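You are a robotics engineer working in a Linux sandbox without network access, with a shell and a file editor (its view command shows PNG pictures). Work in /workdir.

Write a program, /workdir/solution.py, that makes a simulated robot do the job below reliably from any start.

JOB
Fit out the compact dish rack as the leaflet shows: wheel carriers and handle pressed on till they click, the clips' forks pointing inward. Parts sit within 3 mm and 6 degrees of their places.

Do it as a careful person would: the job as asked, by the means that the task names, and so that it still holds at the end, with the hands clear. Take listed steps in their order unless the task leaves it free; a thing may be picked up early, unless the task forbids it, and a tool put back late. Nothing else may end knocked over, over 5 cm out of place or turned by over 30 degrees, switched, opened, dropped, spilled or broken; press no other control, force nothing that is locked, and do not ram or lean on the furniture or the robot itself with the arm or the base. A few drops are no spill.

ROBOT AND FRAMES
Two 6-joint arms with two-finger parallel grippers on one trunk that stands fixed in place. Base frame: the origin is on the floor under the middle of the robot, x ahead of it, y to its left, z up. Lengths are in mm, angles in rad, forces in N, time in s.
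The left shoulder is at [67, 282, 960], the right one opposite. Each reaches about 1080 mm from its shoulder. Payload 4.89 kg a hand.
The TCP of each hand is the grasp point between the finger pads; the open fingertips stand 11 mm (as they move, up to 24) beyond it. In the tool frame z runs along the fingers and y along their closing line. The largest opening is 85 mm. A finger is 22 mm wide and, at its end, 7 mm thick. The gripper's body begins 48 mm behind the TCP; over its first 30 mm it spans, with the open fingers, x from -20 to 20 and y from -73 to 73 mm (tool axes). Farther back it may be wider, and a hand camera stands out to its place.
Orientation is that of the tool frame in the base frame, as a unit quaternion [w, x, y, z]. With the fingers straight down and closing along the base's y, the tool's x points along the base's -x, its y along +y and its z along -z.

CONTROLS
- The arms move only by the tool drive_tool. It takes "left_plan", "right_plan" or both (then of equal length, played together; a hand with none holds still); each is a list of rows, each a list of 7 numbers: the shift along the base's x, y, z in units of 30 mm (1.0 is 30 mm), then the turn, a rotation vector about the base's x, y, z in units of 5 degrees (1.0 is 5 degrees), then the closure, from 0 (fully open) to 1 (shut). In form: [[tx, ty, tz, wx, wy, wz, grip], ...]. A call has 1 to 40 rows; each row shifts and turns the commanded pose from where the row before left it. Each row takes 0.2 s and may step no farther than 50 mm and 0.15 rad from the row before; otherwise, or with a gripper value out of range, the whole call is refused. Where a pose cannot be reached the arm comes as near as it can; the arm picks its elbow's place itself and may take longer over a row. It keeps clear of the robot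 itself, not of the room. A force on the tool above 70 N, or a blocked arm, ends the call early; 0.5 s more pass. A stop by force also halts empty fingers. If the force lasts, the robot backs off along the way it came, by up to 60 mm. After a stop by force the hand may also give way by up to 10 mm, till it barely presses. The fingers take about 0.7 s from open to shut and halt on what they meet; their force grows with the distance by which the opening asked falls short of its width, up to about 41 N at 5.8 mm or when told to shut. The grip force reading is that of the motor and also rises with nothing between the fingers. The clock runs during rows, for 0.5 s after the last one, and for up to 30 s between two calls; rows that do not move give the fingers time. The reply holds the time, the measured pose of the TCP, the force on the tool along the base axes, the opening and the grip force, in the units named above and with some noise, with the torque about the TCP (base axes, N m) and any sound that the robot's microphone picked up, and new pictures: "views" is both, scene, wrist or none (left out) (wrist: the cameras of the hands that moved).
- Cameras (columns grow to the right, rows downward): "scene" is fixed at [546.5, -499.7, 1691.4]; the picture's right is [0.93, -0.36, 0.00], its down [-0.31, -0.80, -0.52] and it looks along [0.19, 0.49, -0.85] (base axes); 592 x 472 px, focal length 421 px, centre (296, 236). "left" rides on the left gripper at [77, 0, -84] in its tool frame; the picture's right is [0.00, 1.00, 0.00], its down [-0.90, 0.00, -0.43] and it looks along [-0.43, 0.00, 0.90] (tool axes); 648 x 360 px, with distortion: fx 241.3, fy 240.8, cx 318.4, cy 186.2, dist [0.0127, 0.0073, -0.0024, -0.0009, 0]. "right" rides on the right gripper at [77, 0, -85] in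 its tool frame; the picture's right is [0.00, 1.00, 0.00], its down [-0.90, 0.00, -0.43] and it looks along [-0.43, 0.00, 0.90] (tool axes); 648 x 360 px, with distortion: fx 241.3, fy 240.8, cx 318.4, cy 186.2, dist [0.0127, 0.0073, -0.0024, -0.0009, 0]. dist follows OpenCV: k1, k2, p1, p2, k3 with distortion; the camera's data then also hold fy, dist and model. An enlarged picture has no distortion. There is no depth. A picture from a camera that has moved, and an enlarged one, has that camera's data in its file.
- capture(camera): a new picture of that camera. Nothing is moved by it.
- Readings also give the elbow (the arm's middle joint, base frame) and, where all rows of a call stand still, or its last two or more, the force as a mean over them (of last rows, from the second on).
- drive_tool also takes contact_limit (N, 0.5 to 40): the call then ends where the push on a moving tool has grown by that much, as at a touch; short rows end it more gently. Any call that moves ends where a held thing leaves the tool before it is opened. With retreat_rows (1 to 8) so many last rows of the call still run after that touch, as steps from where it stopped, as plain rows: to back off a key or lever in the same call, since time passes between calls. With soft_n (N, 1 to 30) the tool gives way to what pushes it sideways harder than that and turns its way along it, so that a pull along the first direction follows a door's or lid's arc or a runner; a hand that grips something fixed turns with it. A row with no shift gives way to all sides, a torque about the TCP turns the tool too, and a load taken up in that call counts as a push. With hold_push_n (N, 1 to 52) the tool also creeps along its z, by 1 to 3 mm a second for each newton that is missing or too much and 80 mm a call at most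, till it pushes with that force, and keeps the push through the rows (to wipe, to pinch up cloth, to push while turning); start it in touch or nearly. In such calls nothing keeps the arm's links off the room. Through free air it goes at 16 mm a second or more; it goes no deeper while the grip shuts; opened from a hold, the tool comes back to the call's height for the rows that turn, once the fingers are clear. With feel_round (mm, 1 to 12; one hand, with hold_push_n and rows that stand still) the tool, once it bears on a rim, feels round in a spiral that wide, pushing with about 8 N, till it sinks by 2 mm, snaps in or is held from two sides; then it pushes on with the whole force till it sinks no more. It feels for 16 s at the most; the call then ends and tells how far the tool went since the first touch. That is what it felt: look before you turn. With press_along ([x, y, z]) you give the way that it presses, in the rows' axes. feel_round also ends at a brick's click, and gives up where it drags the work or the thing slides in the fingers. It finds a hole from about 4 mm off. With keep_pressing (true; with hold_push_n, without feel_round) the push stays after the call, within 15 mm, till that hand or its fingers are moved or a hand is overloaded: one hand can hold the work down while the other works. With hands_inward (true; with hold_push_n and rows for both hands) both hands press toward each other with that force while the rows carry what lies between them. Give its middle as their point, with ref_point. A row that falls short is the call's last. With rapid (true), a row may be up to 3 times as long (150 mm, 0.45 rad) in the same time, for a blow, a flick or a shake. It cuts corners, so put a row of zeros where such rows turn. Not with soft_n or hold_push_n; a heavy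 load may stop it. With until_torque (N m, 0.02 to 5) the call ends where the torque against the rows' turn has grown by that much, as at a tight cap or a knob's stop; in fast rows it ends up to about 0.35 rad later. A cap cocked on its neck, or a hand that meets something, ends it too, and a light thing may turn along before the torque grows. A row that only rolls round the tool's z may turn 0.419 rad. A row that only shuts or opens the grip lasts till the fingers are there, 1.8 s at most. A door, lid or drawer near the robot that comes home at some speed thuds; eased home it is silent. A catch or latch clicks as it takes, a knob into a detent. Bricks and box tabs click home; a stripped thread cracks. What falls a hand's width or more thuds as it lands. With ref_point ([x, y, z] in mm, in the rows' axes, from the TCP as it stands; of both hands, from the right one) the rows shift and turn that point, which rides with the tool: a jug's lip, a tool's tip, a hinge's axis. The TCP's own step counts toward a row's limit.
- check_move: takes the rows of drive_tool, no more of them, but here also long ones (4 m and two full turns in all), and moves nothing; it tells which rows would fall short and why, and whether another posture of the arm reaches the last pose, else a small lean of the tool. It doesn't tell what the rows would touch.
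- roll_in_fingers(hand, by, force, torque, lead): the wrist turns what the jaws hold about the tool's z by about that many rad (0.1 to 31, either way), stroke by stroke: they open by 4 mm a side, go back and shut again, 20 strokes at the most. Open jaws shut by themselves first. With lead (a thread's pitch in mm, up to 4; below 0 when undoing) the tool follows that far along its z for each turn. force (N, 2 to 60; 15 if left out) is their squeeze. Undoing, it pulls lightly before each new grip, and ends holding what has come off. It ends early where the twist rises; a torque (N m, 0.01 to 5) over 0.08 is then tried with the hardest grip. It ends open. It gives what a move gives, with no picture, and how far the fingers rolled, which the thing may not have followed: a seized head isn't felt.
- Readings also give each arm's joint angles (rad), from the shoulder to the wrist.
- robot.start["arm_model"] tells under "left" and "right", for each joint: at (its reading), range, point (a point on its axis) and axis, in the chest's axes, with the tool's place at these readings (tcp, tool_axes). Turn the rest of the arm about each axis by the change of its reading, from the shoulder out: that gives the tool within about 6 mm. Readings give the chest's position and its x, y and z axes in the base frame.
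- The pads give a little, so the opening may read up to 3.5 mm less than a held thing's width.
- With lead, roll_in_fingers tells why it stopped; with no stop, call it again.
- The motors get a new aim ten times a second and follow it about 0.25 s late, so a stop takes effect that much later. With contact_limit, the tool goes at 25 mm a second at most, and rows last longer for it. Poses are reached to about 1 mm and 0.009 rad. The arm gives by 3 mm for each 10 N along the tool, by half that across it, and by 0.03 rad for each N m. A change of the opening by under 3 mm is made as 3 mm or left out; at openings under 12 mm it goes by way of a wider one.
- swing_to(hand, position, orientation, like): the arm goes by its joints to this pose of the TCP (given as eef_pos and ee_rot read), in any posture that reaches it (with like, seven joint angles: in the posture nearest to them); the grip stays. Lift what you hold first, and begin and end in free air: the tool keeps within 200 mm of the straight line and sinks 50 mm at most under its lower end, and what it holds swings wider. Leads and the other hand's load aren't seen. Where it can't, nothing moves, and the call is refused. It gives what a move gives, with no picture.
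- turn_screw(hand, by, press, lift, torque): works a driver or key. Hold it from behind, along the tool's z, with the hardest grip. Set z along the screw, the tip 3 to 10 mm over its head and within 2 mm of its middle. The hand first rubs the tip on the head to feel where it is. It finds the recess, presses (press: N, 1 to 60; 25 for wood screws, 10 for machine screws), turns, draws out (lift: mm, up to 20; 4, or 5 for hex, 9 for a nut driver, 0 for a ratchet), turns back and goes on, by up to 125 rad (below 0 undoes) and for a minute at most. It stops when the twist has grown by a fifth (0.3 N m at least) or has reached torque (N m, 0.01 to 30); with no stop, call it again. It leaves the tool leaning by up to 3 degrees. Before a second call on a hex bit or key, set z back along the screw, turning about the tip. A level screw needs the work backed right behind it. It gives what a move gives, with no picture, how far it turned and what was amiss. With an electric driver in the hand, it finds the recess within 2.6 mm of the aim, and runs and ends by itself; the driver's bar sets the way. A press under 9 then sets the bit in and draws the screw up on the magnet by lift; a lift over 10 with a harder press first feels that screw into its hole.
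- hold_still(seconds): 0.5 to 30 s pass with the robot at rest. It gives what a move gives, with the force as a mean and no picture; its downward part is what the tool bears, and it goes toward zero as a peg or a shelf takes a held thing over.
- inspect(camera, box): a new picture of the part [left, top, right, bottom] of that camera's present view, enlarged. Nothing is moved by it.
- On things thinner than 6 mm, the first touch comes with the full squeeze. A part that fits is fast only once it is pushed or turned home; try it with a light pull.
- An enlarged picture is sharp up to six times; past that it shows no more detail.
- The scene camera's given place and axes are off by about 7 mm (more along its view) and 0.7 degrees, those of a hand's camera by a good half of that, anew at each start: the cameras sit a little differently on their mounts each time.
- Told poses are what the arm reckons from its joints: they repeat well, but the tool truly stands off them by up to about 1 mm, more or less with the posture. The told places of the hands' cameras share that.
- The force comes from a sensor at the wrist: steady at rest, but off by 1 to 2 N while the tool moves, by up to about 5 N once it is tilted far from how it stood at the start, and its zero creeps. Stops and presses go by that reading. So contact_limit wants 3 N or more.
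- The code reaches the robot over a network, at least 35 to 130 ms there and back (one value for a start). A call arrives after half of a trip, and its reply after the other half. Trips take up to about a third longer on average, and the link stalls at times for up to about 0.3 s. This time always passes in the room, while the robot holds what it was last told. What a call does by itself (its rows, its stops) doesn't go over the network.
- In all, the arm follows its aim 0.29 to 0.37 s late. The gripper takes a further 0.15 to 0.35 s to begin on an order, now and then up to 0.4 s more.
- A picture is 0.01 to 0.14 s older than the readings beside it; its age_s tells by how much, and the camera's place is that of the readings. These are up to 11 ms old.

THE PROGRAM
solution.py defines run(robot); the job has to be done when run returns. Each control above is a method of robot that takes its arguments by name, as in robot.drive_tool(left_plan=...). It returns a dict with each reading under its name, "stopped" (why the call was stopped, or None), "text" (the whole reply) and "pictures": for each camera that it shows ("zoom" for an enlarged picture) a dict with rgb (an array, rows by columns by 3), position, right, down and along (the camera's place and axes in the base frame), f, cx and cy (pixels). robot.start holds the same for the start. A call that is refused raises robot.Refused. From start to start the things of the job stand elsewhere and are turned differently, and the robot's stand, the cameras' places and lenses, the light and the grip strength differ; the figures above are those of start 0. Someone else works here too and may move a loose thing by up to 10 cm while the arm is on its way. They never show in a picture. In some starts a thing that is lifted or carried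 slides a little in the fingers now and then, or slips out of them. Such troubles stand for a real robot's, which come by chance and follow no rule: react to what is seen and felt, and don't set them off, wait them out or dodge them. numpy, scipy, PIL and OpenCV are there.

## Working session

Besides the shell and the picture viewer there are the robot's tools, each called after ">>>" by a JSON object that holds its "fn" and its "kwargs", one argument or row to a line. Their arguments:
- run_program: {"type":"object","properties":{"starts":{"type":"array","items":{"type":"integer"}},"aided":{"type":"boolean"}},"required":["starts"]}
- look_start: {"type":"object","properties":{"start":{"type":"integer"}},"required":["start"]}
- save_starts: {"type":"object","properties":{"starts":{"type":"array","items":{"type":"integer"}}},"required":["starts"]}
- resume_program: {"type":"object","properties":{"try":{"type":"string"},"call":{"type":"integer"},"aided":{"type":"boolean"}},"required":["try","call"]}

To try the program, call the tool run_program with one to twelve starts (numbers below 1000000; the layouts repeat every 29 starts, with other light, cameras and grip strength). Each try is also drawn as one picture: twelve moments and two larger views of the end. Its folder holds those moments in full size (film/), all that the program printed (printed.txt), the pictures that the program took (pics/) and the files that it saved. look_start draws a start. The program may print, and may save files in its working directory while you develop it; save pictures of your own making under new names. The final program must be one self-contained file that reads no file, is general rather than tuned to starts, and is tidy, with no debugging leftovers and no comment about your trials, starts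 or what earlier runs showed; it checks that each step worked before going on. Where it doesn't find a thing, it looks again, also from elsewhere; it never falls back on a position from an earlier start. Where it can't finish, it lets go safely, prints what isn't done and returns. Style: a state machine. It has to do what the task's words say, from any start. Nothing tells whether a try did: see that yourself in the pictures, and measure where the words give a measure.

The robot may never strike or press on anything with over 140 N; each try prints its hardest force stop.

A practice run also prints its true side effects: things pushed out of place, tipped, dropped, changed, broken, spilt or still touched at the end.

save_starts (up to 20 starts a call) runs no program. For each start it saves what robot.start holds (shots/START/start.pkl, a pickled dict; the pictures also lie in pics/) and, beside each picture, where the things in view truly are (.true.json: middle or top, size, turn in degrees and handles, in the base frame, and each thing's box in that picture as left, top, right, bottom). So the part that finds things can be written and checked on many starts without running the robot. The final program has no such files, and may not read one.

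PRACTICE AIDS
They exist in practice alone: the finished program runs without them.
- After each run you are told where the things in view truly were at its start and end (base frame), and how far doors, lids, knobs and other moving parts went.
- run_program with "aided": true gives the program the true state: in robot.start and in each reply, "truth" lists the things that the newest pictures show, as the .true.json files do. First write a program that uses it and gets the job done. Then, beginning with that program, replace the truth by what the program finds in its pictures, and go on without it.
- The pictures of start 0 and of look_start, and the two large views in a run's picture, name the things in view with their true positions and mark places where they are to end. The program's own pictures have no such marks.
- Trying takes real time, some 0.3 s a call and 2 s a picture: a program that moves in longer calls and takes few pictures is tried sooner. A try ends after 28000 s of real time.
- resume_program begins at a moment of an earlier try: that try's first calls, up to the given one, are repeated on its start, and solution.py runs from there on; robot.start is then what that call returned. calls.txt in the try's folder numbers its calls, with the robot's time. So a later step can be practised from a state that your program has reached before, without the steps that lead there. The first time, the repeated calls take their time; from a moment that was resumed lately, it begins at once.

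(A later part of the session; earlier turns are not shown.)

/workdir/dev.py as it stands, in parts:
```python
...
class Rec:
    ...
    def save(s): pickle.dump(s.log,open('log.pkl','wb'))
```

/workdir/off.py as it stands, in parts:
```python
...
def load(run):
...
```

>>> {"fn": "run_program", "kwargs": {
  "starts": [13,16,17,18,19,2]
}}

```text
start 13: the program ran to its end; ended at 946 s after 371 calls; force stops 0; side effects: dish tines3 on the floor; dish tines4 on the floor; picture: runs/017_start13/film.png
truly, at the start (base frame, mm): tine row middle [678.0, 381.0, 772.0], turned 3.0 degrees; tine row middle [757.0, 394.0, 772.0], turned 1.0 degrees; tine row middle [882.0, 384.0, 772.0], turned -3.0 degrees; tine row middle [973.0, 171.0, 772.0], turned 1.0 degrees; tine row middle [1011.0, 425.0, 772.0], turned 164.0 degrees; narrow cutlery basket middle [865.0, -358.0, 777.0], turned -80.0 degrees; basket divider middle [874.0, -189.0, 791.0], turned -1.0 degrees; basket divider middle [873.0, -229.0, 791.0], turned -1.0 degrees; basket divider middle [873.0, -266.0, 791.0], turned -1.0 degrees; stem glass clip middle [604.0, -375.0, 749.0], turned -165.0 degrees; stem glass clip middle [717.0, -378.0, 749.0], turned -104.0 degrees; wheel carrier middle [636.0, -215.0, 750.0], turned 133.0 degrees; wheel carrier middle [712.0, -237.0, 763.0], turned 8.0 degrees; wheel carrier middle [1032.0, -252.0, 750.0], turned 24.0 degrees; wheel carrier middle [787.0, -228.0, 763.0], turned -3.0 degrees; rack handle middle [604.0, 120.0, 749.0], turned 97.0 degrees
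truly, at the end (base frame, mm): tine row middle [775.0, 47.0, 800.0], turned 90.0 degrees; tine row middle [775.0, 6.0, 800.0], turned 90.0 degrees; tine row middle [776.0, 86.0, 800.0], turned 90.0 degrees; tine row middle [355.0, 27.0, 10.0], turned 153.0 degrees; tine row middle [797.0, 263.0, 32.0], turned 62.0 degrees; narrow cutlery basket middle [866.0, -359.0, 777.0], turned -80.0 degrees; basket divider middle [874.0, -189.0, 791.0], turned -1.0 degrees; basket divider middle [873.0, -229.0, 791.0], turned -1.0 degrees; basket divider middle [873.0, -266.0, 791.0], turned -1.0 degrees; stem glass clip middle [604.0, -375.0, 749.0], turned -165.0 degrees; stem glass clip middle [717.0, -378.0, 749.0], turned -104.0 degrees; wheel carrier middle [712.0, 226.0, 780.0], turned -90.0 degrees; wheel carrier middle [711.0, -136.0, 779.0], turned 90.0 degrees; wheel carrier middle [840.0, 226.0, 780.0], turned -90.0 degrees; wheel carrier middle [839.0, -136.0, 779.0], turned 90.0 degrees; rack handle middle [604.0, 120.0, 749.0], turned 97.0 degrees
Trouble: the tine row doesn't seem to sit right
Trouble: the tine row doesn't seem to sit right
Not done: 2 x tine row, 1 x basket, 3 x divider, 2 x clip, 1 x handle

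start 16: the program ran to its end; ended at 1277 s after 478 calls; force stops 0; side effects: dish tines4 on the floor; picture: runs/017_start16/film.png
truly, at the start (base frame, mm): tine row middle [697.0, 357.0, 772.0], turned 1.0 degrees; tine row middle [757.0, 362.0, 772.0], turned 0.0 degrees; tine row middle [810.0, 379.0, 772.0], turned -6.0 degrees; tine row middle [876.0, 380.0, 772.0], turned 9.0 degrees; tine row middle [1027.0, 403.0, 772.0], turned -132.0 degrees; narrow cutlery basket middle [871.0, -379.0, 777.0], turned -91.0 degrees; basket divider middle [888.0, -184.0, 791.0], turned 5.0 degrees; basket divider middle [891.0, -224.0, 791.0], turned 5.0 degrees; basket divider middle [894.0, -261.0, 791.0], turned 5.0 degrees; stem glass clip middle [750.0, -217.0, 749.0], turned -26.0 degrees; stem glass clip middle [724.0, -391.0, 749.0], turned 117.0 degrees; wheel carrier middle [592.0, -107.0, 750.0], turned 41.0 degrees; wheel carrier middle [982.0, -254.0, 750.0], turned -170.0 degrees; wheel carrier middle [645.0, -239.0, 750.0], turned -57.0 degrees; wheel carrier middle [988.0, -69.0, 750.0], turned 180.0 degrees; rack handle middle [634.0, 437.0, 749.0], turned -111.0 degrees
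truly, at the end (base frame, mm): tine row middle [775.0, 86.0, 800.0], turned 90.0 degrees; tine row middle [775.0, 47.0, 800.0], turned 90.0 degrees; tine row middle [775.0, 127.0, 800.0], turned -90.0 degrees; tine row middle [775.0, 6.0, 800.0], turned 90.0 degrees; tine row middle [690.0, 183.0, 10.0], turned 137.0 degrees; narrow cutlery basket middle [871.0, -379.0, 777.0], turned -91.0 degrees; basket divider middle [888.0, -184.0, 791.0], turned 5.0 degrees; basket divider middle [891.0, -224.0, 791.0], turned 5.0 degrees; basket divider middle [894.0, -261.0, 791.0], turned 5.0 degrees; stem glass clip middle [750.0, -217.0, 749.0], turned -26.0 degrees; stem glass clip middle [724.0, -391.0, 749.0], turned 117.0 degrees; wheel carrier middle [711.0, 226.0, 779.0], turned -90.0 degrees; wheel carrier middle [711.0, -136.0, 779.0], turned -90.0 degrees; wheel carrier middle [839.0, 226.0, 779.0], turned -90.0 degrees; wheel carrier middle [839.0, -136.0, 780.0], turned 90.0 degrees; rack handle middle [634.0, 437.0, 749.0], turned -111.0 degrees
Trouble: the right hand was stopped as it rose
Trouble: the tine row doesn't seem to sit right
Not done: 1 x tine row, 1 x basket, 3 x divider, 2 x clip, 1 x handle

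start 17: the program ran to its end; ended at 1305 s after 611 calls; force stops 0; side effects: none; picture: runs/017_start17/film.png
truly, at the start (base frame, mm): tine row middle [701.0, 481.0, 772.0], turned -4.0 degrees; tine row middle [755.0, 456.0, 772.0], turned -5.0 degrees; tine row middle [811.0, 459.0, 772.0], turned -2.0 degrees; tine row middle [873.0, 467.0, 772.0], turned 0.0 degrees; tine row middle [932.0, 475.0, 772.0], turned 170.0 degrees; narrow cutlery basket middle [886.0, -260.0, 777.0], turned -82.0 degrees; basket divider middle [883.0, -101.0, 791.0], turned -4.0 degrees; basket divider middle [880.0, -141.0, 791.0], turned -4.0 degrees; basket divider middle [877.0, -178.0, 791.0], turned -4.0 degrees; stem glass clip middle [953.0, 11.0, 749.0], turned 144.0 degrees; stem glass clip middle [673.0, -291.0, 749.0], turned 87.0 degrees; wheel carrier middle [621.0, -151.0, 750.0], turned -17.0 degrees; wheel carrier middle [701.0, -170.0, 763.0], turned -10.0 degrees; wheel carrier middle [999.0, -135.0, 750.0], turned -81.0 degrees; wheel carrier middle [779.0, -146.0, 763.0], turned -10.0 degrees; rack handle middle [601.0, 347.0, 749.0], turned 79.0 degrees
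truly, at the end (base frame, mm): tine row middle [776.0, 146.0, 800.0], turned 90.0 degrees; tine row middle [775.0, 106.0, 800.0], turned -90.0 degrees; tine row middle [775.0, 226.0, 800.0], turned 90.0 degrees; tine row middle [776.0, 186.0, 800.0], turned 90.0 degrees; tine row middle [776.0, 266.0, 800.0], turned 90.0 degrees; narrow cutlery basket middle [775.0, 35.0, 805.0], turned -90.0 degrees; basket divider middle [775.0, 36.0, 818.0], turned 90.0 degrees; basket divider middle [823.0, 35.0, 818.0], turned 90.0 degrees; basket divider middle [729.0, 36.0, 818.0], turned 90.0 degrees; stem glass clip middle [873.0, 166.0, 853.0], turned -91.0 degrees; stem glass clip middle [874.0, 245.0, 853.0], turned -89.0 degrees; wheel carrier middle [712.0, 326.0, 779.0], turned -90.0 degrees; wheel carrier middle [840.0, 325.0, 779.0], turned -90.0 degrees; wheel carrier middle [839.0, -37.0, 780.0], turned -91.0 degrees; wheel carrier middle [711.0, -36.0, 779.0], turned -91.0 degrees; rack handle middle [657.0, 145.0, 856.0], turned 90.0 degrees
The rack is fitted out.

start 18: the program ran to its end; ended at 1233 s after 506 calls; force stops 0; side effects: dish tines4 on the floor; picture: runs/017_start18/film.png
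truly, at the start (base frame, mm): tine row middle [688.0, 291.0, 772.0], turned 6.0 degrees; tine row middle [758.0, 255.0, 772.0], turned 1.0 degrees; tine row middle [805.0, 266.0, 772.0], turned -3.0 degrees; tine row middle [865.0, 256.0, 772.0], turned 3.0 degrees; tine row middle [984.0, 313.0, 772.0], turned -53.0 degrees; narrow cutlery basket middle [805.0, -467.0, 777.0], turned -89.0 degrees; basket divider middle [903.0, -291.0, 791.0], turned -14.0 degrees; basket divider middle [893.0, -329.0, 791.0], turned -14.0 degrees; basket divider middle [884.0, -365.0, 791.0], turned -14.0 degrees; stem glass clip middle [983.0, -204.0, 749.0], turned 108.0 degrees; stem glass clip middle [668.0, -447.0, 749.0], turned -178.0 degrees; wheel carrier middle [613.0, -72.0, 750.0], turned 173.0 degrees; wheel carrier middle [653.0, -316.0, 750.0], turned -147.0 degrees; wheel carrier middle [773.0, -348.0, 750.0], turned -62.0 degrees; wheel carrier middle [967.0, -48.0, 750.0], turned -42.0 degrees; rack handle middle [632.0, 273.0, 754.0], turned -98.0 degrees
truly, at the end (base frame, mm): tine row middle [776.0, 28.0, 800.0], turned 90.0 degrees; tine row middle [774.0, -92.0, 800.0], turned 90.0 degrees; tine row middle [775.0, -52.0, 800.0], turned 89.0 degrees; tine row middle [775.0, -12.0, 800.0], turned 90.0 degrees; tine row middle [501.0, 401.0, 32.0], turned -161.0 degrees; narrow cutlery basket middle [805.0, -467.0, 777.0], turned -89.0 degrees; basket divider middle [903.0, -291.0, 791.0], turned -14.0 degrees; basket divider middle [893.0, -329.0, 791.0], turned -14.0 degrees; basket divider middle [884.0, -365.0, 791.0], turned -14.0 degrees; stem glass clip middle [983.0, -204.0, 749.0], turned 108.0 degrees; stem glass clip middle [668.0, -447.0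, 749.0], turned -178.0 degrees; wheel carrier middle [710.0, -235.0, 779.0], turned -90.0 degrees; wheel carrier middle [840.0, 126.0, 779.0], turned -90.0 degrees; wheel carrier middle [712.0, 127.0, 779.0], turned -90.0 degrees; wheel carrier middle [838.0, -236.0, 780.0], turned -90.0 degrees; rack handle middle [632.0, 273.0, 754.0], turned -98.0 degrees
Trouble: the wheel carrier isn't where it was seen
Trouble: the tine row doesn't seem to sit right
Not done: 1 x tine row, 1 x basket, 3 x divider, 2 x clip, 1 x handle

start 19: the program ran to its end; ended at 1581 s after 555 calls; force stops 0; side effects: dish tines2 is still touched; picture: runs/017_start19/film.png
truly, at the start (base frame, mm): tine row middle [808.0, 424.0, 772.0], turned 10.0 degrees; tine row middle [749.0, 406.0, 772.0], turned 178.0 degrees; tine row middle [1054.0, 370.0, 772.0], turned -18.0 degrees; tine row middle [899.0, 434.0, 772.0], turned -12.0 degrees; tine row middle [978.0, 397.0, 772.0], turned -3.0 degrees; narrow cutlery basket middle [893.0, -323.0, 777.0], turned -89.0 degrees; basket divider middle [937.0, -148.0, 791.0], turned -3.0 degrees; basket divider middle [935.0, -188.0, 791.0], turned -3.0 degrees; basket divider middle [933.0, -224.0, 791.0], turned -3.0 degrees; stem glass clip middle [732.0, -268.0, 749.0], turned -99.0 degrees; stem glass clip middle [697.0, -330.0, 749.0], turned 34.0 degrees; wheel carrier middle [702.0, -162.0, 763.0], turned -4.0 degrees; wheel carrier middle [746.0, -169.0, 763.0], turned -3.0 degrees; wheel carrier middle [824.0, -184.0, 750.0], turned -53.0 degrees; wheel carrier middle [1039.0, -162.0, 750.0], turned -175.0 degrees; rack handle middle [688.0, 441.0, 754.0], turned -98.0 degrees
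truly, at the end (base frame, mm): tine row middle [826.0, 46.0, 789.0], turned 90.0 degrees; tine row middle [824.0, 3.0, 775.0], turned 90.0 degrees; tine row middle [418.0, 556.0, 1049.0], turned 25.0 degrees; tine row middle [832.0, 89.0, 789.0], turned -89.0 degrees; tine row middle [894.0, 174.0, 819.0], turned 26.0 degrees; narrow cutlery basket middle [893.0, -323.0, 777.0], turned -89.0 degrees; basket divider middle [937.0, -148.0, 791.0], turned -3.0 degrees; basket divider middle [935.0, -188.0, 791.0], turned -3.0 degrees; basket divider middle [933.0, -224.0, 791.0], turned -3.0 degrees; stem glass clip middle [732.0, -268.0, 749.0], turned -99.0 degrees; stem glass clip middle [697.0, -330.0, 749.0], turned 34.0 degrees; wheel carrier middle [761.0, -86.0, 779.0], turned -90.0 degrees; wheel carrier middle [889.0, -86.0, 779.0], turned -90.0 degrees; wheel carrier middle [890.0, 276.0, 779.0], turned -91.0 degrees; wheel carrier middle [762.0, 276.0, 779.0], turned -90.0 degrees; rack handle middle [688.0, 441.0, 754.0], turned -98.0 degrees
Trouble: the left hand was stopped as it rose
Trouble: the tine row doesn't seem to sit right
Trouble: the tine row isn't where it was seen
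Trouble: the left hand didn't get where it should
Trouble: the left hand didn't get where it should
Not done: 5 x tine row, 1 x basket, 3 x divider, 2 x clip, 1 x handle

start 2: the program ran to its end; ended at 1593 s after 670 calls; force stops 0; side effects: none; picture: runs/017_start2/film.png
truly, at the start (base frame, mm): tine row middle [656.0, 382.0, 772.0], turned 1.0 degrees; tine row middle [721.0, 359.0, 772.0], turned 1.0 degrees; tine row middle [801.0, 348.0, 772.0], turned -2.0 degrees; tine row middle [860.0, 344.0, 772.0], turned 7.0 degrees; tine row middle [1022.0, 392.0, 772.0], turned 118.0 degrees; narrow cutlery basket middle [927.0, -372.0, 777.0], turned -107.0 degrees; basket divider middle [867.0, -188.0, 791.0], turned 6.0 degrees; basket divider middle [871.0, -228.0, 791.0], turned 6.0 degrees; basket divider middle [874.0, -265.0, 791.0], turned 6.0 degrees; stem glass clip middle [666.0, -324.0, 749.0], turned -84.0 degrees; stem glass clip middle [997.0, -246.0, 749.0], turned -118.0 degrees; wheel carrier middle [627.0, -222.0, 750.0], turned 35.0 degrees; wheel carrier middle [744.0, -245.0, 763.0], turned -4.0 degrees; wheel carrier middle [759.0, -374.0, 750.0], turned -59.0 degrees; wheel carrier middle [964.0, 19.0, 750.0], turned 29.0 degrees; rack handle middle [601.0, 254.0, 749.0], turned 86.0 degrees
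truly, at the end (base frame, mm): tine row middle [775.0, 5.0, 800.0], turned 90.0 degrees; tine row middle [776.0, 46.0, 800.0], turned 89.0 degrees; tine row middle [776.0, 126.0, 800.0], turned -90.0 degrees; tine row middle [776.0, 85.0, 800.0], turned 89.0 degrees; tine row middle [777.0, 166.0, 800.0], turned 90.0 degrees; narrow cutlery basket middle [774.0, -67.0, 805.0], turned -90.0 degrees; basket divider middle [821.0, -67.0, 818.0], turned -90.0 degrees; basket divider middle [728.0, -67.0, 818.0], turned 90.0 degrees; basket divider middle [775.0, -66.0, 818.0], turned -90.0 degrees; stem glass clip middle [873.0, 65.0, 853.0], turned -90.0 degrees; stem glass clip middle [874.0, 145.0, 853.0], turned -90.0 degrees; wheel carrier middle [837.0, -138.0, 779.0], turned -91.0 degrees; wheel carrier middle [709.0, -137.0, 779.0], turned -91.0 degrees; wheel carrier middle [713.0, 225.0, 779.0], turned -91.0 degrees; wheel carrier middle [841.0, 224.0, 779.0], turned 90.0 degrees; rack handle middle [657.0, 45.0, 856.0], turned 90.0 degrees
Trouble: the wheel carrier slipped out
Trouble: the left hand was stopped as it rose
The rack is fitted out.
```

```bash
cd /workdir; for s in 13 16 18; do echo "=== $s"; awk '/MOVE tine.*w32/{p=1} p{print}' runs/017_start$s/log.txt | cut -c1-230 | head -34; done
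```

```text
=== 13
[209] MOVE tine row left r0(973,169) > S3 w32 tilt 15/15 cost 4.5
[209] == approach
[211]     look#32 tine row shift [-0.06  0.64 -1.04] rot [ 0.02 -0.05  0.06] support 0.83 n 334
[211] == grasp
[214]     down off [-0.62 -0.14  0.72] 0.4deg F [-1.3 -0.3  2.5] M [ 0.08 -0.18  0.05] w 35.2  
[215]     shut off [-0.62 -0.04 -0.18] 0.3deg F [-1.3 -0.6  0.2] M [ 0.05 -0.12  0.01] w 32.0  
[216] == carry
[218]     look#33 tine row shift [ 0.73 -1.11 -0.5 ] rot [ 0.32 -0.22 -0.36] support 0.81 n 303
[218] == insert
[219]     look#34 rack shift [ 0.88  0.47 -1.57] rot [ 0.22 -0.01 -0.1 ] support 0.74 n 1638
[222]     in off [-0.16  0.12 -0.44] 0.2deg F [-0.9 -0.4  1.6] M [ 0.08  0.07 -0.01] w 32.0 contact 
[222] == release
[224] == verify
[226]     look#35 tine row shift [0.93 1.51 3.21] rot [ 0.1   0.27 -0.49] support 0.12 n 281
[226] TROUBLE the tine row doesn't seem to sit right
[227] == recover
[227] == survey
[249]   aligned [ 0.86  1.09 -0.7 ] 0.69
[249]   aligned [ 0.07 -0.46 -0.34] 0.84
[249]   fitted tine row 2 0.6 0.76 959
[249]   fitted tine row 3 20.0 0.25 683
[249]   fitted tine row 0 0.5 0.77 955
[249]   fitted wheel carrier 3 1.1 0.69 452
[249]   fitted wheel carrier 0 1.2 0.8 284
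[249]   fitted tine row 1 0.7 0.77 987
[249]   fitted wheel carrier 1 1.0 0.75 427
[249]   fitted wheel carrier 2 1.5 0.73 352
[249]   odd tine row 0.47 [1000.   62.  813.] 0.21
[249]   odd tine row 0.44 [1000.   46.  813.] 0.21
[249]   odd tine row 0.44 [1006.  112.  814.] 0.18
[249]   odd tine row 0.43 [1003.   90.  814.] 0.2
[249]   odd tine row 0.43 [1001.  133.  813.] 0.16
[249]   odd tine row 0.43 [1003.   53.  813.] 0.18
[249]   odd tine row 0.43 [1005.   62.  810.] 0.21
=== 16
[372] MOVE tine row left r0(1024,404) > S4 w32 tilt 30/30 cost 6.7
[372] == approach
[374]     look#46 tine row shift [ 1.24 -0.91 -1.69] rot [-0.02 -0.05 -0.28] support 0.79 n 373
[374] == grasp
[377]     down off [0.31 0.09 0.41] 0.0deg F [-0.4  0.3  1.1] M [-0.03 -0.1   0.01] w 35.1  
[378]     shut off [ 0.21 -0.11  0.31] 0.1deg F [-0.6  0.1 -0.3] M [-0.03 -0.13  0.02] w 31.8  
[379] == carry
[381]     look#47 tine row shift [ 0.32  0.01 -0.24] rot [ 0.18 -0.18 -0.11] support 0.80 n 186
[381] == insert
[382]     look#48 rack shift [ 0.58 -0.8  -0.48] rot [-0.04  0.04 -0.15] support 0.74 n 481
[384]     in off [ 0.44  0.51 -0.23] 0.2deg F [-1.5 -0.2  1.3] M [ 0.17 -0.3   0.01] w 31.8  
[384] == release
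[386] == verify
[388]     look#49 tine row shift [0.03 5.62 5.06] rot [0.96 0.11 0.01] support 0.28 n 232
[388] TROUBLE the tine row doesn't seem to sit right
[389] == recover
[389] == survey
[410]   aligned [ 0.47  0.02 -0.71] 0.66
[410]   aligned [ 0.45 -0.15 -0.16] 0.84
[410]   fitted wheel carrier 3 0.8 0.67 359
[410]   fitted wheel carrier 2 0.7 0.67 345
[410]   fitted wheel carrier 0 0.5 0.74 290
[410]   fitted tine row 4 25.5 0.29 607
[410]   fitted tine row 0 0.7 0.76 975
[410]   fitted tine row 3 0.9 0.64 797
[410]   fitted tine row 1 1.4 0.76 938
[410]   fitted wheel carrier 1 1.3 0.79 429
[410]   fitted tine row 2 0.8 0.73 933
[410]   odd tine row 0.34 [732. 219. 825.] 0.18
[410]   odd tine row 0.34 [740. 295. 813.] 0.2
[410]   odd tine row 0.33 [735. 221. 826.] 0.2
[410]   odd tine row 0.33 [737. 267. 811.] 0.18
[410]   odd tine row 0.33 [752. 162. 789.] 0.2
[410]   odd tine row 0.32 [741. 225. 801.] 0.11
=== 18
[398] MOVE tine row left r0(984,314) > S4 w32 tilt 15/15 cost 4.5
[398] == approach
[400]     look#51 tine row shift [-0.53 -0.02 -0.48] rot [-0.    0.04 -0.08] support 0.90 n 252
[400] == grasp
[405]     down off [ 0.23 -0.73  0.55] 0.3deg F [-1.5 -0.6  0.7] M [ 0.05 -0.29  0.1 ] w 35.2  
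[406]     shut off [ 0.23 -0.73  0.55] 0.3deg F [-2.  -0.3  0.1] M [ 0.01 -0.28  0.08] w 31.9  
[407] == carry
[409]     look#52 tine row shift [-0.31  0.05  0.14] rot [0.21 0.19 0.07] support 0.89 n 237
[409] == insert
[410]     look#53 rack shift [ 0.58  0.68 -0.3 ] rot [-0.03  0.03  0.08] support 0.81 n 1159
[412]     in off [ 0.14  0.45 -0.28] 0.1deg F [-1.6 -0.6 -0.4] M [ 0.05 -0.27  0.09] w 31.9 contact 
[412] == release
[414] == verify
[416]     look#54 tine row shift [-1.51  1.08  1.71] rot [-0.01  0.89  0.1 ] support 0.12 n 238
[416] TROUBLE the tine row doesn't seem to sit right
[417] == recover
[417] == survey
[431]     HEARD thud None
[433]     HEARD thud None
[438]   aligned [-0.38  0.95 -0.4 ] 0.73
[438]   aligned [ 0.34  0.4  -0.28] 0.8
[438]   fitted tine row 2 1.8 0.78 890
[438]   fitted tine row 1 1.3 0.8 878
[438]   fitted tine row 3 1.5 0.77 964
[438]   fitted tine row 0 1.7 0.73 770
[438]   fitted tine row 4 28.0 0.34 731
[438]   fitted wheel carrier 0 1.6 0.86 352
[438]   fitted wheel carrier 2 1.0 0.82 267
[438]   fitted wheel carrier 3 0.8 0.71 443
[438]   fitted wheel carrier 1 1.1 0.85 380
[438]   odd tine row 0.44 [1000.   19.  814.] 0.18
[438]   odd tine row 0.44 [936.  38. 873.] 0.06
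[438]   odd tine row 0.43 [1006.   37.  812.] 0.22
[438]   odd tine row 0.43 [938.  39. 873.] 0.06
```

```bash
cd /workdir; python3 - <<'EOF'
from PIL import Image
ims=[Image.open(f'runs/017_start{s}/look{n:03d}.jpg') for s,n in ((13,32),(13,33),(13,35),(16,47),(16,49),(18,54))]
W=Image.new('RGB',(648*2,360*3))
for i,im in enumerate(ims): W.paste(im.resize((648,360)),(648*(i%2),360*(i//2)))
W.save('/tmp/s.png'); print(ims[0].size)
EOF
grep -h "MOVE tine.*w32" runs/01[2-6]*/log.txt | head; echo; grep -l "MOVE tine.*w32" runs/01[2-6]*/log.txt
```

```text
(648, 359)
[248] MOVE tine row left r0(1005,210) > S4 w32 tilt 15/15 cost 2.7
[210] MOVE tine row left r0(1037,366) > S4 w32 tilt 20/20 cost 3.5
[246] MOVE tine row left r0(978,140) > S4 w32 tilt 15/15 cost 3.0
[254] MOVE tine row left r0(965,122) > S4 w32 tilt 15/15 cost 2.8
[313] MOVE tine row left r0(1018,222) > S4 w32 tilt 15/15 cost 6.3
[291] MOVE tine row left r0(985,333) > S4 w32 tilt 15/15 cost 4.5
[209] MOVE tine row left r0(962,51) > S4 w32 tilt 15/15 cost 6.0
[269] MOVE tine row left r1(981,233) > r0(688,298) w32 tilt 37/60 cost 11.4
[301] MOVE tine row left r0(1057,322) > S4 w32 tilt 30/30 cost 6.7

runs/013_start0/log.txt
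runs/014_start10/log.txt
runs/014_start12/log.txt
runs/014_start7/log.txt
runs/016_start15/log.txt
runs/016_start6/log.txt
runs/016_start8/log.txt
runs/016_start9/log.txt
```

View /tmp/s.png

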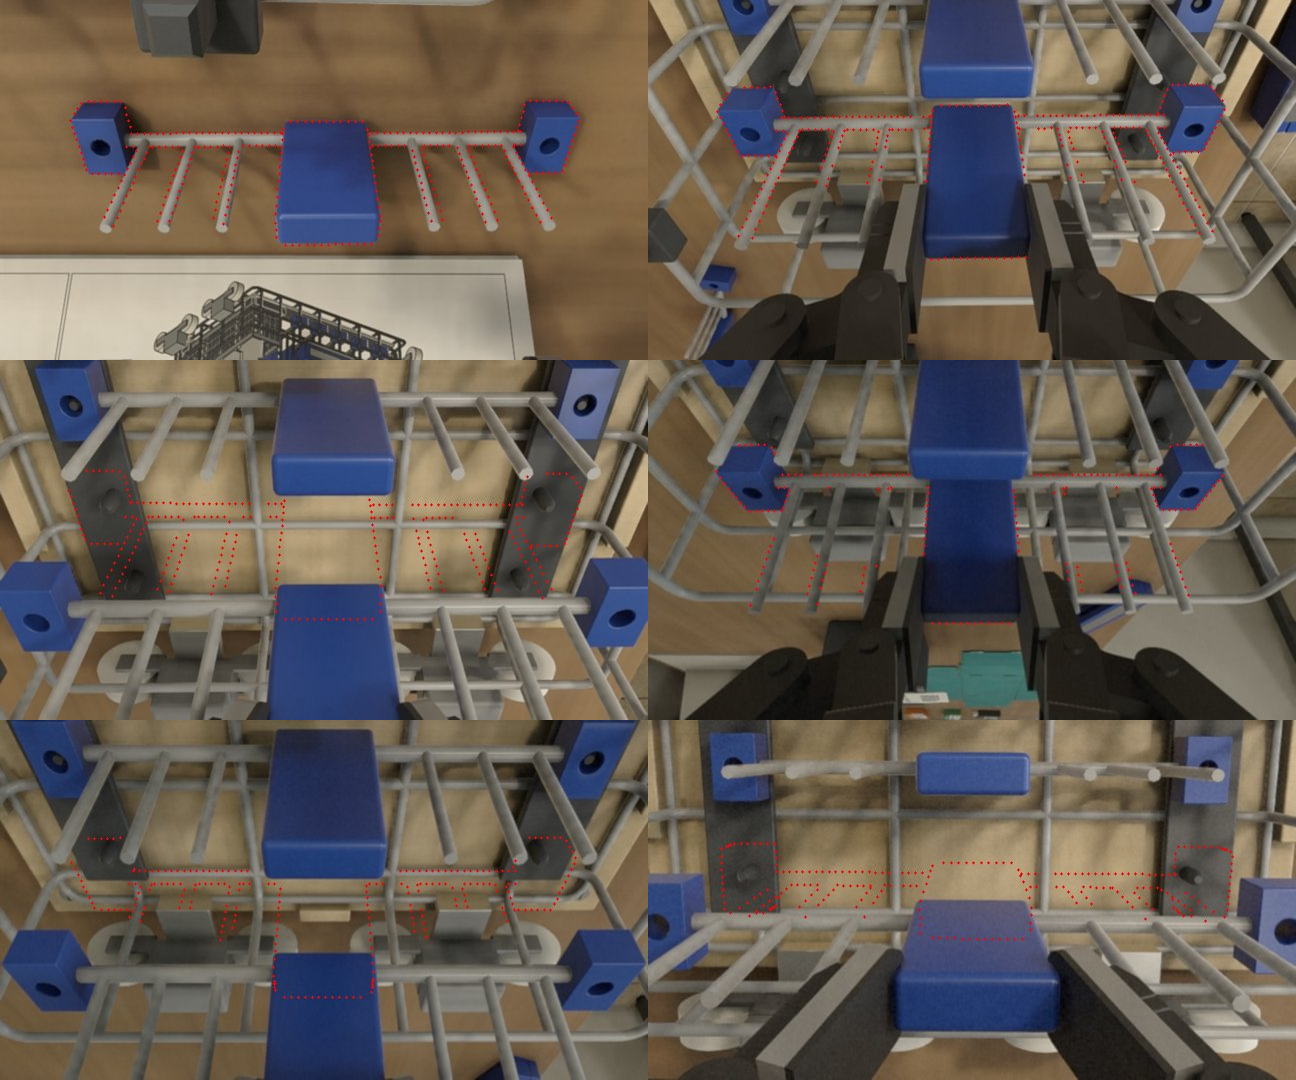

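```bash
cd /workdir; grep -n "Site((0, 0, 55)" old/src_016/c_u_kinds.py src/c_u_kinds.py | cut -c1-200; ls runs/017_start13 | grep -v -e look -e state; sed -n 221,229p runs/017_start13/calls.txt | cut -c1-330; python3 - <<'EOF'
import pickle
for r,n in (('017_start13',35),('017_start16',49),('017_start18',54)):
    print(r,pickle.load(open(f'runs/{r}/look{n:03d}.pkl','rb'))[3])
EOF
echo; awk '/MOVE tine/{p=1} p{print}' runs/017_start19/log.txt | cut -c1-200 | grep -v -e "==" -e look | head -70
```

```text
old/src_016/c_u_kinds.py:106:                [Site((0, 0, 50), X, 12, 10.5, 5), Site((0, 0, 55), Y, 32, 7.5, 2.5, toll=3)],
src/c_u_kinds.py:108:                [Site((0, 0, 50), X, 12, 10.5, 5), Site((0, 0, 55), Y, 32, 7.5, 1.7, toll=3)],
calls.txt
film
film.png
log.txt
pics
printed.txt
solution.py
survey024.pkl
survey249.pkl
survey303.pkl
survey325.pkl
survey347.pkl
survey369.pkl
trouble227.jpg
trouble282.jpg
truth.pkl
221 463.7 s drive_tool
222 465.3 s drive_tool
223 467.0 s drive_tool
224 468.5 s drive_tool
225 474.6 s drive_tool
226 474.6 s inspect
227 474.8 s capture
228 479.7 s drive_tool
229 479.8 s inspect
017_start13 55.2
017_start16 56.2
017_start18 60.0

[290] MOVE tine row left r0(748,405) > S0 w12 tilt 0/0 cost 0.3
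[297]     down off [-0.16 -0.72 -0.6 ] 0.2deg F [ 0.   0.3 -0.1] M [-0.03  0.    0.02] w 22.4  
[298]     shut off [-0.16 -0.72 -0.6 ] 0.2deg F [0.  0.4 0.1] M [-0.09  0.02  0.  ] w 12.1  
[304]     in off [ 0.28  0.48 -0.45] 0.4deg F [1.3 0.7 1.8] M [0.05 0.21 0.11] w 12.1  
[308] MOVE tine row left r0(807,424) > S1 w12 tilt 0/0 cost 0.3
[315]     down off [-0.18 -0.12 -0.17] 0.3deg F [ 0.8  0.3 -0.1] M [-0.03  0.11  0.  ] w 21.6  
[316]     shut off [-0.28 -0.12 -0.37] 0.4deg F [ 0.3  0.1 -0.2] M [ 0.01  0.03 -0.01] w 12.1  
[317] TROUBLE the left hand was stopped as it rose
[343]   aligned [ 0.3   0.2  -0.42] 0.81
[343]   aligned [ 0.6  -0.41  0.45] 0.83
[343]   fitted wheel carrier 0 0.7 0.79 297
[343]   fitted wheel carrier 3 2.0 0.85 396
[343]   fitted wheel carrier 1 1.1 0.77 392
[343]   fitted tine row 0 1.8 0.8 1066
[343]   fitted wheel carrier 2 1.9 0.82 382
[343] stock {} divi.r0^(937,-145)0.80 tine.r0(1053,370)0.77 divi.r0^(935,-185)0.77 tine.r0(897,433)0.76 divi.r0^(932,-224)0.76 tine.r0(811,423)0.75 tine.r0(976,396)0.73 bask.r0(892,-322)0.66 hand.r0(6
[343] MOVE tine row left r0(811,423) > S1 w12 tilt 0/0 cost 0.3
[349]     down off [-0.23  0.31  0.69] 0.2deg F [-0.3  0.7  0.8] M [-0.08 -0.06 -0.01] w 21.6  
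[350]     shut off [-0.23  0.31  0.69] 0.2deg F [-0.5  1.   0.9] M [-0.15 -0.1   0.  ] w 12.1  
[358]     in off [ 0.21  0.47 -0.27] 0.2deg F [2.7 0.9 2.7] M [0.05 0.04 0.08] w 12.1  
[362] MOVE tine row left r0(897,433) > S2 w12 tilt 0/0 cost 0.3
[369]     down off [ 0.07 -0.22 -0.35] 0.3deg F [0.4 1.  0. ] M [-0.13  0.04 -0.03] w 22.0  
[370]     shut off [ 0.07 -0.22 -0.35] 0.3deg F [0.3 0.6 0.3] M [-0.03  0.07 -0.02] w 12.1  
[376]     in off [-0.33  0.3  -0.23] 0.3deg F [-0.5  0.7  2.3] M [-0.07 -0.31 -0.02] w 12.1  
[380] MOVE tine row left r0(976,396) > S3 w32 tilt 15/15 cost 4.5
[385]     down off [-0.15  0.52  0.09] 0.1deg F [ 0.5  1.2 -0.5] M [-0.15  0.04 -0.07] w 34.8  
[386]     shut off [-0.15  0.62  0.19] 0.1deg F [ 0.2  1.4 -0.4] M [-0.21  0.01 -0.09] w 31.9  
[392]     in off [-0.23  0.25 -0.53] 0.2deg F [0.7 0.5 2.1] M [-0.04  0.18 -0.01] w 31.9 contact 
[396] TROUBLE the tine row doesn't seem to sit right
[418]   aligned [-0.    0.3  -0.31] 0.67
[418]   aligned [ 0.58 -0.32  0.29] 0.83
[418]   fitted wheel carrier 0 0.8 0.76 298
[418]   fitted wheel carrier 3 1.8 0.7 345
[418]   fitted wheel carrier 1 1.0 0.75 409
[418]   fitted tine row 0 1.9 0.73 1012
[418]   fitted wheel carrier 2 1.9 0.55 377
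[418]   fitted tine row 2 1.9 0.57 769
[418]   fitted tine row 1 1.5 0.73 974
[418]   fitted tine row 3 3.9 0.13 833
[418]   odd tine row 0.41 [761. 191. 833.] 0.36
[418]   odd tine row 0.41 [774. 174. 772.] 0.21
[418]   odd tine row 0.38 [754. 210. 821.] 0.16
[418]   odd tine row 0.38 [762. 225. 834.] 0.15
[418]   odd tine row 0.38 [756. 206. 814.] 0.17
[418]   odd tine row 0.37 [757. 172. 823.] 0.16
[418]   odd tine row 0.37 [748. 174. 833.] 0.5
[418]   odd tine row 0.37 [747. 167. 834.] 0.36
[418]   odd tine row 0.37 [958. 226. 837.] 0.17
[418]   odd tine row 0.37 [765. 210. 821.] 0.31
[418] stock {'tine row': 1} divi.r0^(937,-145)0.80 divi.r0^(932,-224)0.78 divi.r0^(935,-185)0.75 bask.r0(892,-322)0.67 clip.r0(685,-312)0.63 hand.r0(687,440)0.60 clip.r0(752,-270)0.53 tine.r0(1053,369
[418] MOVE tine row left r0(1053,369) > S3 w32 tilt 30/30 cost 6.7
[421] TROUBLE the tine row isn't where it was seen
[428]     HEARD thud None
[444]   aligned [ 0.33  0.23 -0.71] 0.72
[444]   aligned [ 0.17 -0.49  0.68] 0.8
[444]   fitted wheel carrier 0 0.6 0.8 406
[444]   fitted wheel carrier 3 1.6 0.6 407
[444]   fitted wheel carrier 1 1.3 0.84 388
[444]   fitted tine row 0 1.9 0.82 1040
[444]   fitted wheel carrier 2 1.4 0.76 278
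[444]   fitted tine row 2 3.9 0.43 851
[444]   fitted tine row 1 1.7 0.75 928
[444]   odd tine row 0.45 [917. 167. 807.] 0.18
[444]   odd tine row 0.43 [921. 180. 793.] 0.22
[444]   odd tine row 0.43 [924. 223. 798.] 0.18
[444]   odd tine row 0.42 [912. 153. 812.] 0.18
[444]   odd tine row 0.41 [993. 274. 809.] 0.24
[444]   odd tine row 0.41 [904. 208. 839.] 0.18
[444]   odd tine row 0.41 [918. 229. 803.] 0.18
[444]   odd tine row 0.4 [924. 222. 797.] 0.17
```

```bash
cd /workdir; for f in $(grep -l "MOVE tine.*w32" runs/01[2-6]*/log.txt); do echo "=== $f"; awk '/MOVE/{p=0} /MOVE tine.*w32/{p=1} p{print}' $f | grep -v "==" | cut -c1-190 | head -12; done
```

```text
=== runs/013_start0/log.txt
[248] MOVE tine row left r0(1005,210) > S4 w32 tilt 15/15 cost 2.7
[251]     look#42 tine row shift [ 0.64 -0.73 -1.3 ] rot [-0.03  0.01 -0.04] support 0.99 n 285
[254]     down off [0.18 0.42 2.61] 0.1deg F [-0.4  0.8  4.2] w 40.0  
[255]     shut off [-0.12  0.12  0.11] 0.2deg F [ 0.5 -0.1  0.7] w 32.0  
[258]     look#43 tine row shift [-0.01 -2.03 -0.18] rot [-0.47  0.09  0.01] support 0.94 n 226
[259]     look#44 rack shift [-0.02 -0.45 -1.71] rot [0.05 0.09 0.17] support 0.69 n 1549
[260]     above off [ 0.05  0.39 -0.37] 0.3deg F [-0.4  0.3  0.1] w 32.0  
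[261]     in off [ 0.55 -0.01  0.13] 0.3deg F [-0.2  0.5 -0.6] w 32.0 stopped in row 2 (left hand): the force on the tool changed by as much as was asked; the commanded pose now lies on the 
[264]     look#45 tine row shift [0.95 3.41 0.36] rot [ 1.13 -0.88  0.93] support 0.29 n 188
[288]   fitted tine row 4 [ 0.6   0.74 -0.28] 0.3 0.86 631
[288]   fitted tine row 3 [-0.15  0.52  0.15] 0.5 0.84 655
[288]   fitted tine row 2 [-0.3   0.83  0.08] 0.3 0.8 802
=== runs/014_start10/log.txt
[210] MOVE tine row left r0(1037,366) > S4 w32 tilt 20/20 cost 3.5
[213]     look#38 tine row shift [ 1.35 -0.69 -1.29] rot [ 0.02 -0.03  0.09] support 0.81 n 339
[218]     down off [-0.32  0.15  0.57] 0.1deg F [1.2 0.6 0.4] w 38.1  
[219]     shut off [-0.32  0.15  0.57] 0.1deg F [0.8 0.8 1. ] w 31.9  
[222]     look#39 tine row shift [ 0.23 -1.44 -0.31] rot [-0.32 -0.1   0.21] support 0.77 n 249
[223]     look#40 rack shift [ 1.24 -0.35 -0.93] rot [ 0.1   0.03 -0.11] support 0.73 n 1634
[224]     above off [ 0.12 -0.21 -0.05] 0.2deg F [ 0.6 -0.2  0. ] w 31.9  
[225]     in off [ 0.22  0.29 -0.15] 0.4deg F [-0.7  0.2  2.5] w 31.9  
[228]     look#41 tine row shift [0.36 0.03 0.06] rot [ 0.11  0.1  -0.33] support 0.83 n 203
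=== runs/014_start12/log.txt
[246] MOVE tine row left r0(978,140) > S4 w32 tilt 15/15 cost 3.0
[249]     look#40 tine row shift [ 0.28  0.7  -0.27] rot [ 0.02 -0.06  0.08] support 0.85 n 321
[251]     down off [-0.27 -0.2   0.01] 0.2deg F [-0.6  0.6 -0.3] w 38.0  
[252]     shut off [-0.27 -0.2   0.11] 0.2deg F [-0.5  0.7 -0.2] w 32.0  
[255]     look#41 tine row shift [-0.21  1.07 -0.3 ] rot [ 0.33  0.1  -0.02] support 0.74 n 212
[256]     look#42 rack shift [-1.51  2.29 -0.7 ] rot [-0.13 -0.13 -0.05] support 0.77 n 1516
[259]     above off [-0.    0.42 -0.1 ] 0.3deg F [-1.3 -0.9 -0.9] w 32.0  
[260]     in off [ 0.3   0.52 -0.1 ] 0.3deg F [-1.2 -1.2 -0.7] w 32.0 stopped in row 2 (left hand): the force on the tool changed by as much as was asked; the commanded pose now lies on the 
[263]     look#43 tine row shift [0.29 0.08 0.02] rot [-0.05  0.04  0.27] support 0.79 n 208
=== runs/014_start7/log.txt
[254] MOVE tine row left r0(965,122) > S4 w32 tilt 15/15 cost 2.8
[257]     look#44 tine row shift [ 0.01  0.49 -0.19] rot [ 0.09 -0.06  0.31] support 0.86 n 324
[260]     down off [ 0.34 -0.14  0.02] 0.3deg F [-0.4  0.5  0.7] w 37.4  
[261]     shut off [ 0.34 -0.14  0.12] 0.3deg F [-0.8  0.4  0.6] w 31.8  
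[264]     look#45 tine row shift [ 0.48  1.59 -0.06] rot [ 0.43 -0.16 -0.07] support 0.86 n 221
[265]     look#46 rack shift [ 1.27  2.43 -0.38] rot [ 0.19  0.05 -0.2 ] support 0.70 n 1228
[268]     above off [ 0.63 -0.36  0.19] 0.3deg F [-1.1  0.7  0.2] w 31.8  
[269]     in off [ 0.13  0.34 -0.51] 0.2deg F [-2.9  2.2  2.7] w 31.8  
[272]     look#47 tine row shift [ 0.4   0.49 -0.42] rot [0.11 0.04 0.21] support 0.72 n 266
=== runs/016_start15/log.txt
[313] MOVE tine row left r0(1018,222) > S4 w32 tilt 15/15 cost 6.3
[316]     look#41 tine row shift [ 1.59 -0.58 -1.24] rot [ 0.02 -0.03 -0.07] support 0.84 n 323
[319]     down off [0.26 0.09 3.24] 0.2deg F [-1.1 -0.5  4.7] M [0.08 0.03 0.08] w 36.9  
[320]     shut off [ 0.56 -0.01  1.84] 0.2deg F [-0.8 -0.3  4.6] M [-0.06  0.16  0.04] w 31.9  
[323]     look#42 tine row shift [ 0.77 -1.64 -0.95] rot [-0.47 -0.31  0.28] support 0.77 n 260
[324]     look#43 rack shift [ 1.85 -0.61 -1.93] rot [ 0.03  0.01 -0.23] support 0.70 n 1417
[326]     in off [ 0.14 -0.02  0.22] 0.2deg F [ 0.4 -0.5  0.7] M [0.09 0.07 0.04] w 31.9 contact 
[330]     look#44 tine row shift [-0.08 -0.17 -0.19] rot [ 0.31 -0.1   0.2 ] support 0.74 n 232
=== runs/016_start6/log.txt
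[291] MOVE tine row left r0(985,333) > S4 w32 tilt 15/15 cost 4.5
[293]     look#38 tine row shift [ 1.53 -0.52 -1.13] rot [ 0.03 -0.04 -0.18] support 0.84 n 328
[298]     down off [ 0.69 -0.69  3.44] 0.3deg F [-0.6  1.6  1.4] M [-0.18 -0.12 -0.06] w 36.7 contact 
[299]     shut off [ 0.79 -0.69  3.54] 0.3deg F [-0.7  1.8  0.8] M [-0.17 -0.09 -0.06] w 32.1  
[302]     look#39 tine row shift [ 1.14  0.84 -3.16] rot [ 1.29 -0.55 -0.47] support 0.81 n 229
[303]     look#40 rack shift [ 1.66 -0.13  0.03] rot [-0.04 -0.12 -0.12] support 0.70 n 969
[305]     in off [-0.35  0.36 -0.1 ] 0.4deg F [-0.2  1.5  0.8] M [-0.17 -0.01 -0.01] w 32.1 contact 
[309]     look#41 tine row shift [ 0.46  1.32 -1.08] rot [0.39 0.33 0.02] support 0.80 n 279
=== runs/016_start8/log.txt
[209] MOVE tine row left r0(962,51) > S4 w32 tilt 15/15 cost 6.0
[211]     look#34 tine row shift [ 0.77 -0.85 -0.75] rot [-0.04 -0.03  0.08] support 0.82 n 324
[214]     down off [0.39 0.78 3.54] 0.3deg F [-0.4  0.   5.7] M [0.04 0.08 0.  ] w 37.2  
[214] TROUBLE the fingers met something above the tine row
[239]   fitted tine row 2 1.3 0.81 892
[239]   fitted tine row 3 1.5 0.81 974
[239]   fitted wheel carrier 0 1.4 0.89 363
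[239]   fitted tine row 1 1.2 0.78 854
[239]   fitted tine row 0 1.1 0.77 766
[239]   fitted wheel carrier 1 1.2 0.88 380
[239]   fitted wheel carrier 2 0.8 0.85 265
[239]   fitted wheel carrier 3 1.4 0.84 450
=== runs/016_start9/log.txt
[301] MOVE tine row left r0(1057,322) > S4 w32 tilt 30/30 cost 6.7
[303]     look#42 tine row shift [ 0.83 -0.27 -0.62] rot [0.04 0.04 0.08] support 0.99 n 198
[307]     down off [ 0.26 -0.17  3.14] 0.4deg F [-0.2  0.9  4.3] M [-0.18  0.01 -0.02] w 36.7  
[308]     shut off [ 0.06 -0.07  1.34] 0.4deg F [1.5 1.3 2.2] M [-0.12  0.08 -0.08] w 32.0  
[310]     HEARD thud stopped in row 8 (left hand): the held thing left the tool; the commanded pose is now the measured one
[310] TROUBLE the tine row slipped out
[335]   fitted tine row 1 0.4 0.81 882
[335]   fitted tine row 3 0.7 0.79 983
[335]   fitted tine row 2 0.5 0.78 914
[335]   fitted wheel carrier 3 0.9 0.83 444
[335]   fitted wheel carrier 1 1.3 0.83 382
[335]   fitted tine row 0 0.4 0.81 789
```

```bash
cd /workdir; cat > solution.py <<'EOF'
def run(robot):
    def go(w, dz=0, n=3):
        r = robot.drive_tool(left_plan=[[0, 0, dz / 30, 0, 0, 0, 1 - w / 85]] + [[0, 0, 0, 0, 0, 0, 1 - w / 85]] * (n - 1))
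        print(w, dz, 't', r['time'], 'w', r['left_width'], 'grip', r['left_gripper_force'], 'F', r['left_wrist_force'], r['left_eef_pos'][2], r['stopped'])
    print(robot.start['left_width'], robot.start['left_gripper_force'])
    for w in (35.4, 35.4, 36, 0, 36, 0, 36.5, 0, 37, 0, 38, 0, 39, 0, 40, 0, 41, 0, 43, 35.4, 0, 37):
        go(w)
    go(37, 3); go(37, 3); go(37, 20)
    r = robot.capture(camera='left')
EOF
```

```text
(no output)
```

>>> {"fn": "resume_program", "kwargs": {
  "try": "017_start13",
  "call": 222
}}

```text
start 13: the program ran to its end; ended at 509 s after 26 calls; force stops 0; side effects: dish tines3 is still touched; picture: runs/018_start13/film.png
truly, at the start (base frame, mm): tine row middle [678.0, 381.0, 772.0], turned 3.0 degrees; tine row middle [757.0, 394.0, 772.0], turned 1.0 degrees; tine row middle [882.0, 384.0, 772.0], turned -3.0 degrees; tine row middle [973.0, 171.0, 772.0], turned 1.0 degrees; tine row middle [1011.0, 425.0, 772.0], turned 164.0 degrees; narrow cutlery basket middle [865.0, -358.0, 777.0], turned -80.0 degrees; basket divider middle [874.0, -189.0, 791.0], turned -1.0 degrees; basket divider middle [873.0, -229.0, 791.0], turned -1.0 degrees; basket divider middle [873.0, -266.0, 791.0], turned -1.0 degrees; stem glass clip middle [604.0, -375.0, 749.0], turned -165.0 degrees; stem glass clip middle [717.0, -378.0, 749.0], turned -104.0 degrees; wheel carrier middle [636.0, -215.0, 750.0], turned 133.0 degrees; wheel carrier middle [712.0, -237.0, 763.0], turned 8.0 degrees; wheel carrier middle [1032.0, -252.0, 750.0], turned 24.0 degrees; wheel carrier middle [787.0, -228.0, 763.0], turned -3.0 degrees; rack handle middle [604.0, 120.0, 749.0], turned 97.0 degrees
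truly, at the end (base frame, mm): tine row middle [775.0, 47.0, 800.0], turned 90.0 degrees; tine row middle [775.0, 6.0, 800.0], turned 90.0 degrees; tine row middle [775.0, 86.0, 800.0], turned 90.0 degrees; tine row middle [776.0, 127.0, 825.0], turned 90.0 degrees; tine row middle [1011.0, 425.0, 772.0], turned 164.0 degrees; narrow cutlery basket middle [866.0, -359.0, 777.0], turned -80.0 degrees; basket divider middle [874.0, -189.0, 791.0], turned -1.0 degrees; basket divider middle [873.0, -229.0, 791.0], turned -1.0 degrees; basket divider middle [873.0, -266.0, 791.0], turned -1.0 degrees; stem glass clip middle [604.0, -375.0, 749.0], turned -165.0 degrees; stem glass clip middle [717.0, -378.0, 749.0], turned -104.0 degrees; wheel carrier middle [712.0, 226.0, 780.0], turned -90.0 degrees; wheel carrier middle [711.0, -136.0, 779.0], turned 90.0 degrees; wheel carrier middle [840.0, 226.0, 780.0], turned -90.0 degrees; wheel carrier middle [839.0, -136.0, 779.0], turned 90.0 degrees; rack handle middle [604.0, 120.0, 749.0], turned 97.0 degrees
32.0 40.0
35.4 0 t 467.0 w 35.2 grip 0.0 F [-0.2, -0.9, 0.8] 837.8 None
35.4 0 t 468.3 w 35.2 grip 0.1 F [-0.2, -0.9, 0.4] 837.8 None
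36 0 t 469.5 w 35.2 grip 0.1 F [-0.1, -0.9, 0.4] 837.8 None
0 0 t 471.2 w 32.0 grip 38.7 F [-0.8, -1.0, 0.7] 837.9 None
36 0 t 472.9 w 35.2 grip 0.0 F [-0.5, -0.8, 0.1] 837.8 None
0 0 t 474.5 w 32.0 grip 38.6 F [-0.5, -0.7, 0.1] 838.0 None
36.5 0 t 476.2 w 36.0 grip 0.0 F [-0.9, -0.8, -0.2] 837.9 None
0 0 t 478.1 w 32.0 grip 39.9 F [-1.4, -1.0, 1.0] 838.0 None
37 0 t 479.7 w 36.0 grip 0.0 F [-0.9, -1.0, 0.1] 838.0 None
0 0 t 482.0 w 32.0 grip 40.1 F [-0.9, -0.9, 0.0] 838.1 None
38 0 t 483.5 w 37.2 grip 0.1 F [-0.7, -1.1, -0.4] 838.0 None
0 0 t 485.6 w 32.0 grip 39.9 F [-1.1, -2.0, 1.8] 838.3 None
39 0 t 487.4 w 38.4 grip 0.1 F [-0.9, -1.4, 0.0] 838.1 None
0 0 t 489.5 w 32.0 grip 37.3 F [-1.5, -0.9, 2.5] 838.4 None
40 0 t 491.1 w 40.8 grip 0.1 F [-1.2, -1.4, 0.7] 837.6 None
0 0 t 493.4 w 32.0 grip 40.3 F [-1.7, -2.0, 3.8] 838.4 None
41 0 t 495.1 w 40.8 grip 0.0 F [-0.9, -1.6, -0.1] 838.0 None
0 0 t 497.4 w 32.0 grip 36.0 F [-0.2, -1.3, 2.0] 838.7 None
43 0 t 499.4 w 42.8 grip 0.1 F [-0.1, -1.5, 0.0] 838.6 None
35.4 0 t 501.3 w 35.2 grip 0.0 F [-0.4, -1.0, -0.2] 838.4 None
0 0 t 503.2 w 32.0 grip 40.2 F [-0.7, -1.2, 1.3] 838.5 None
37 0 t 504.8 w 36.0 grip 0.2 F [-0.6, -1.2, -0.3] 838.4 None
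37 3 t 506.1 w 36.0 grip 0.1 F [-0.5, -1.2, 0.0] 841.3 None
37 3 t 507.4 w 36.0 grip 0.0 F [-0.8, -1.3, -0.2] 843.8 None
37 20 t 508.7 w 36.0 grip 0.0 F [-1.1, -1.3, 0.3] 863.3 None
```

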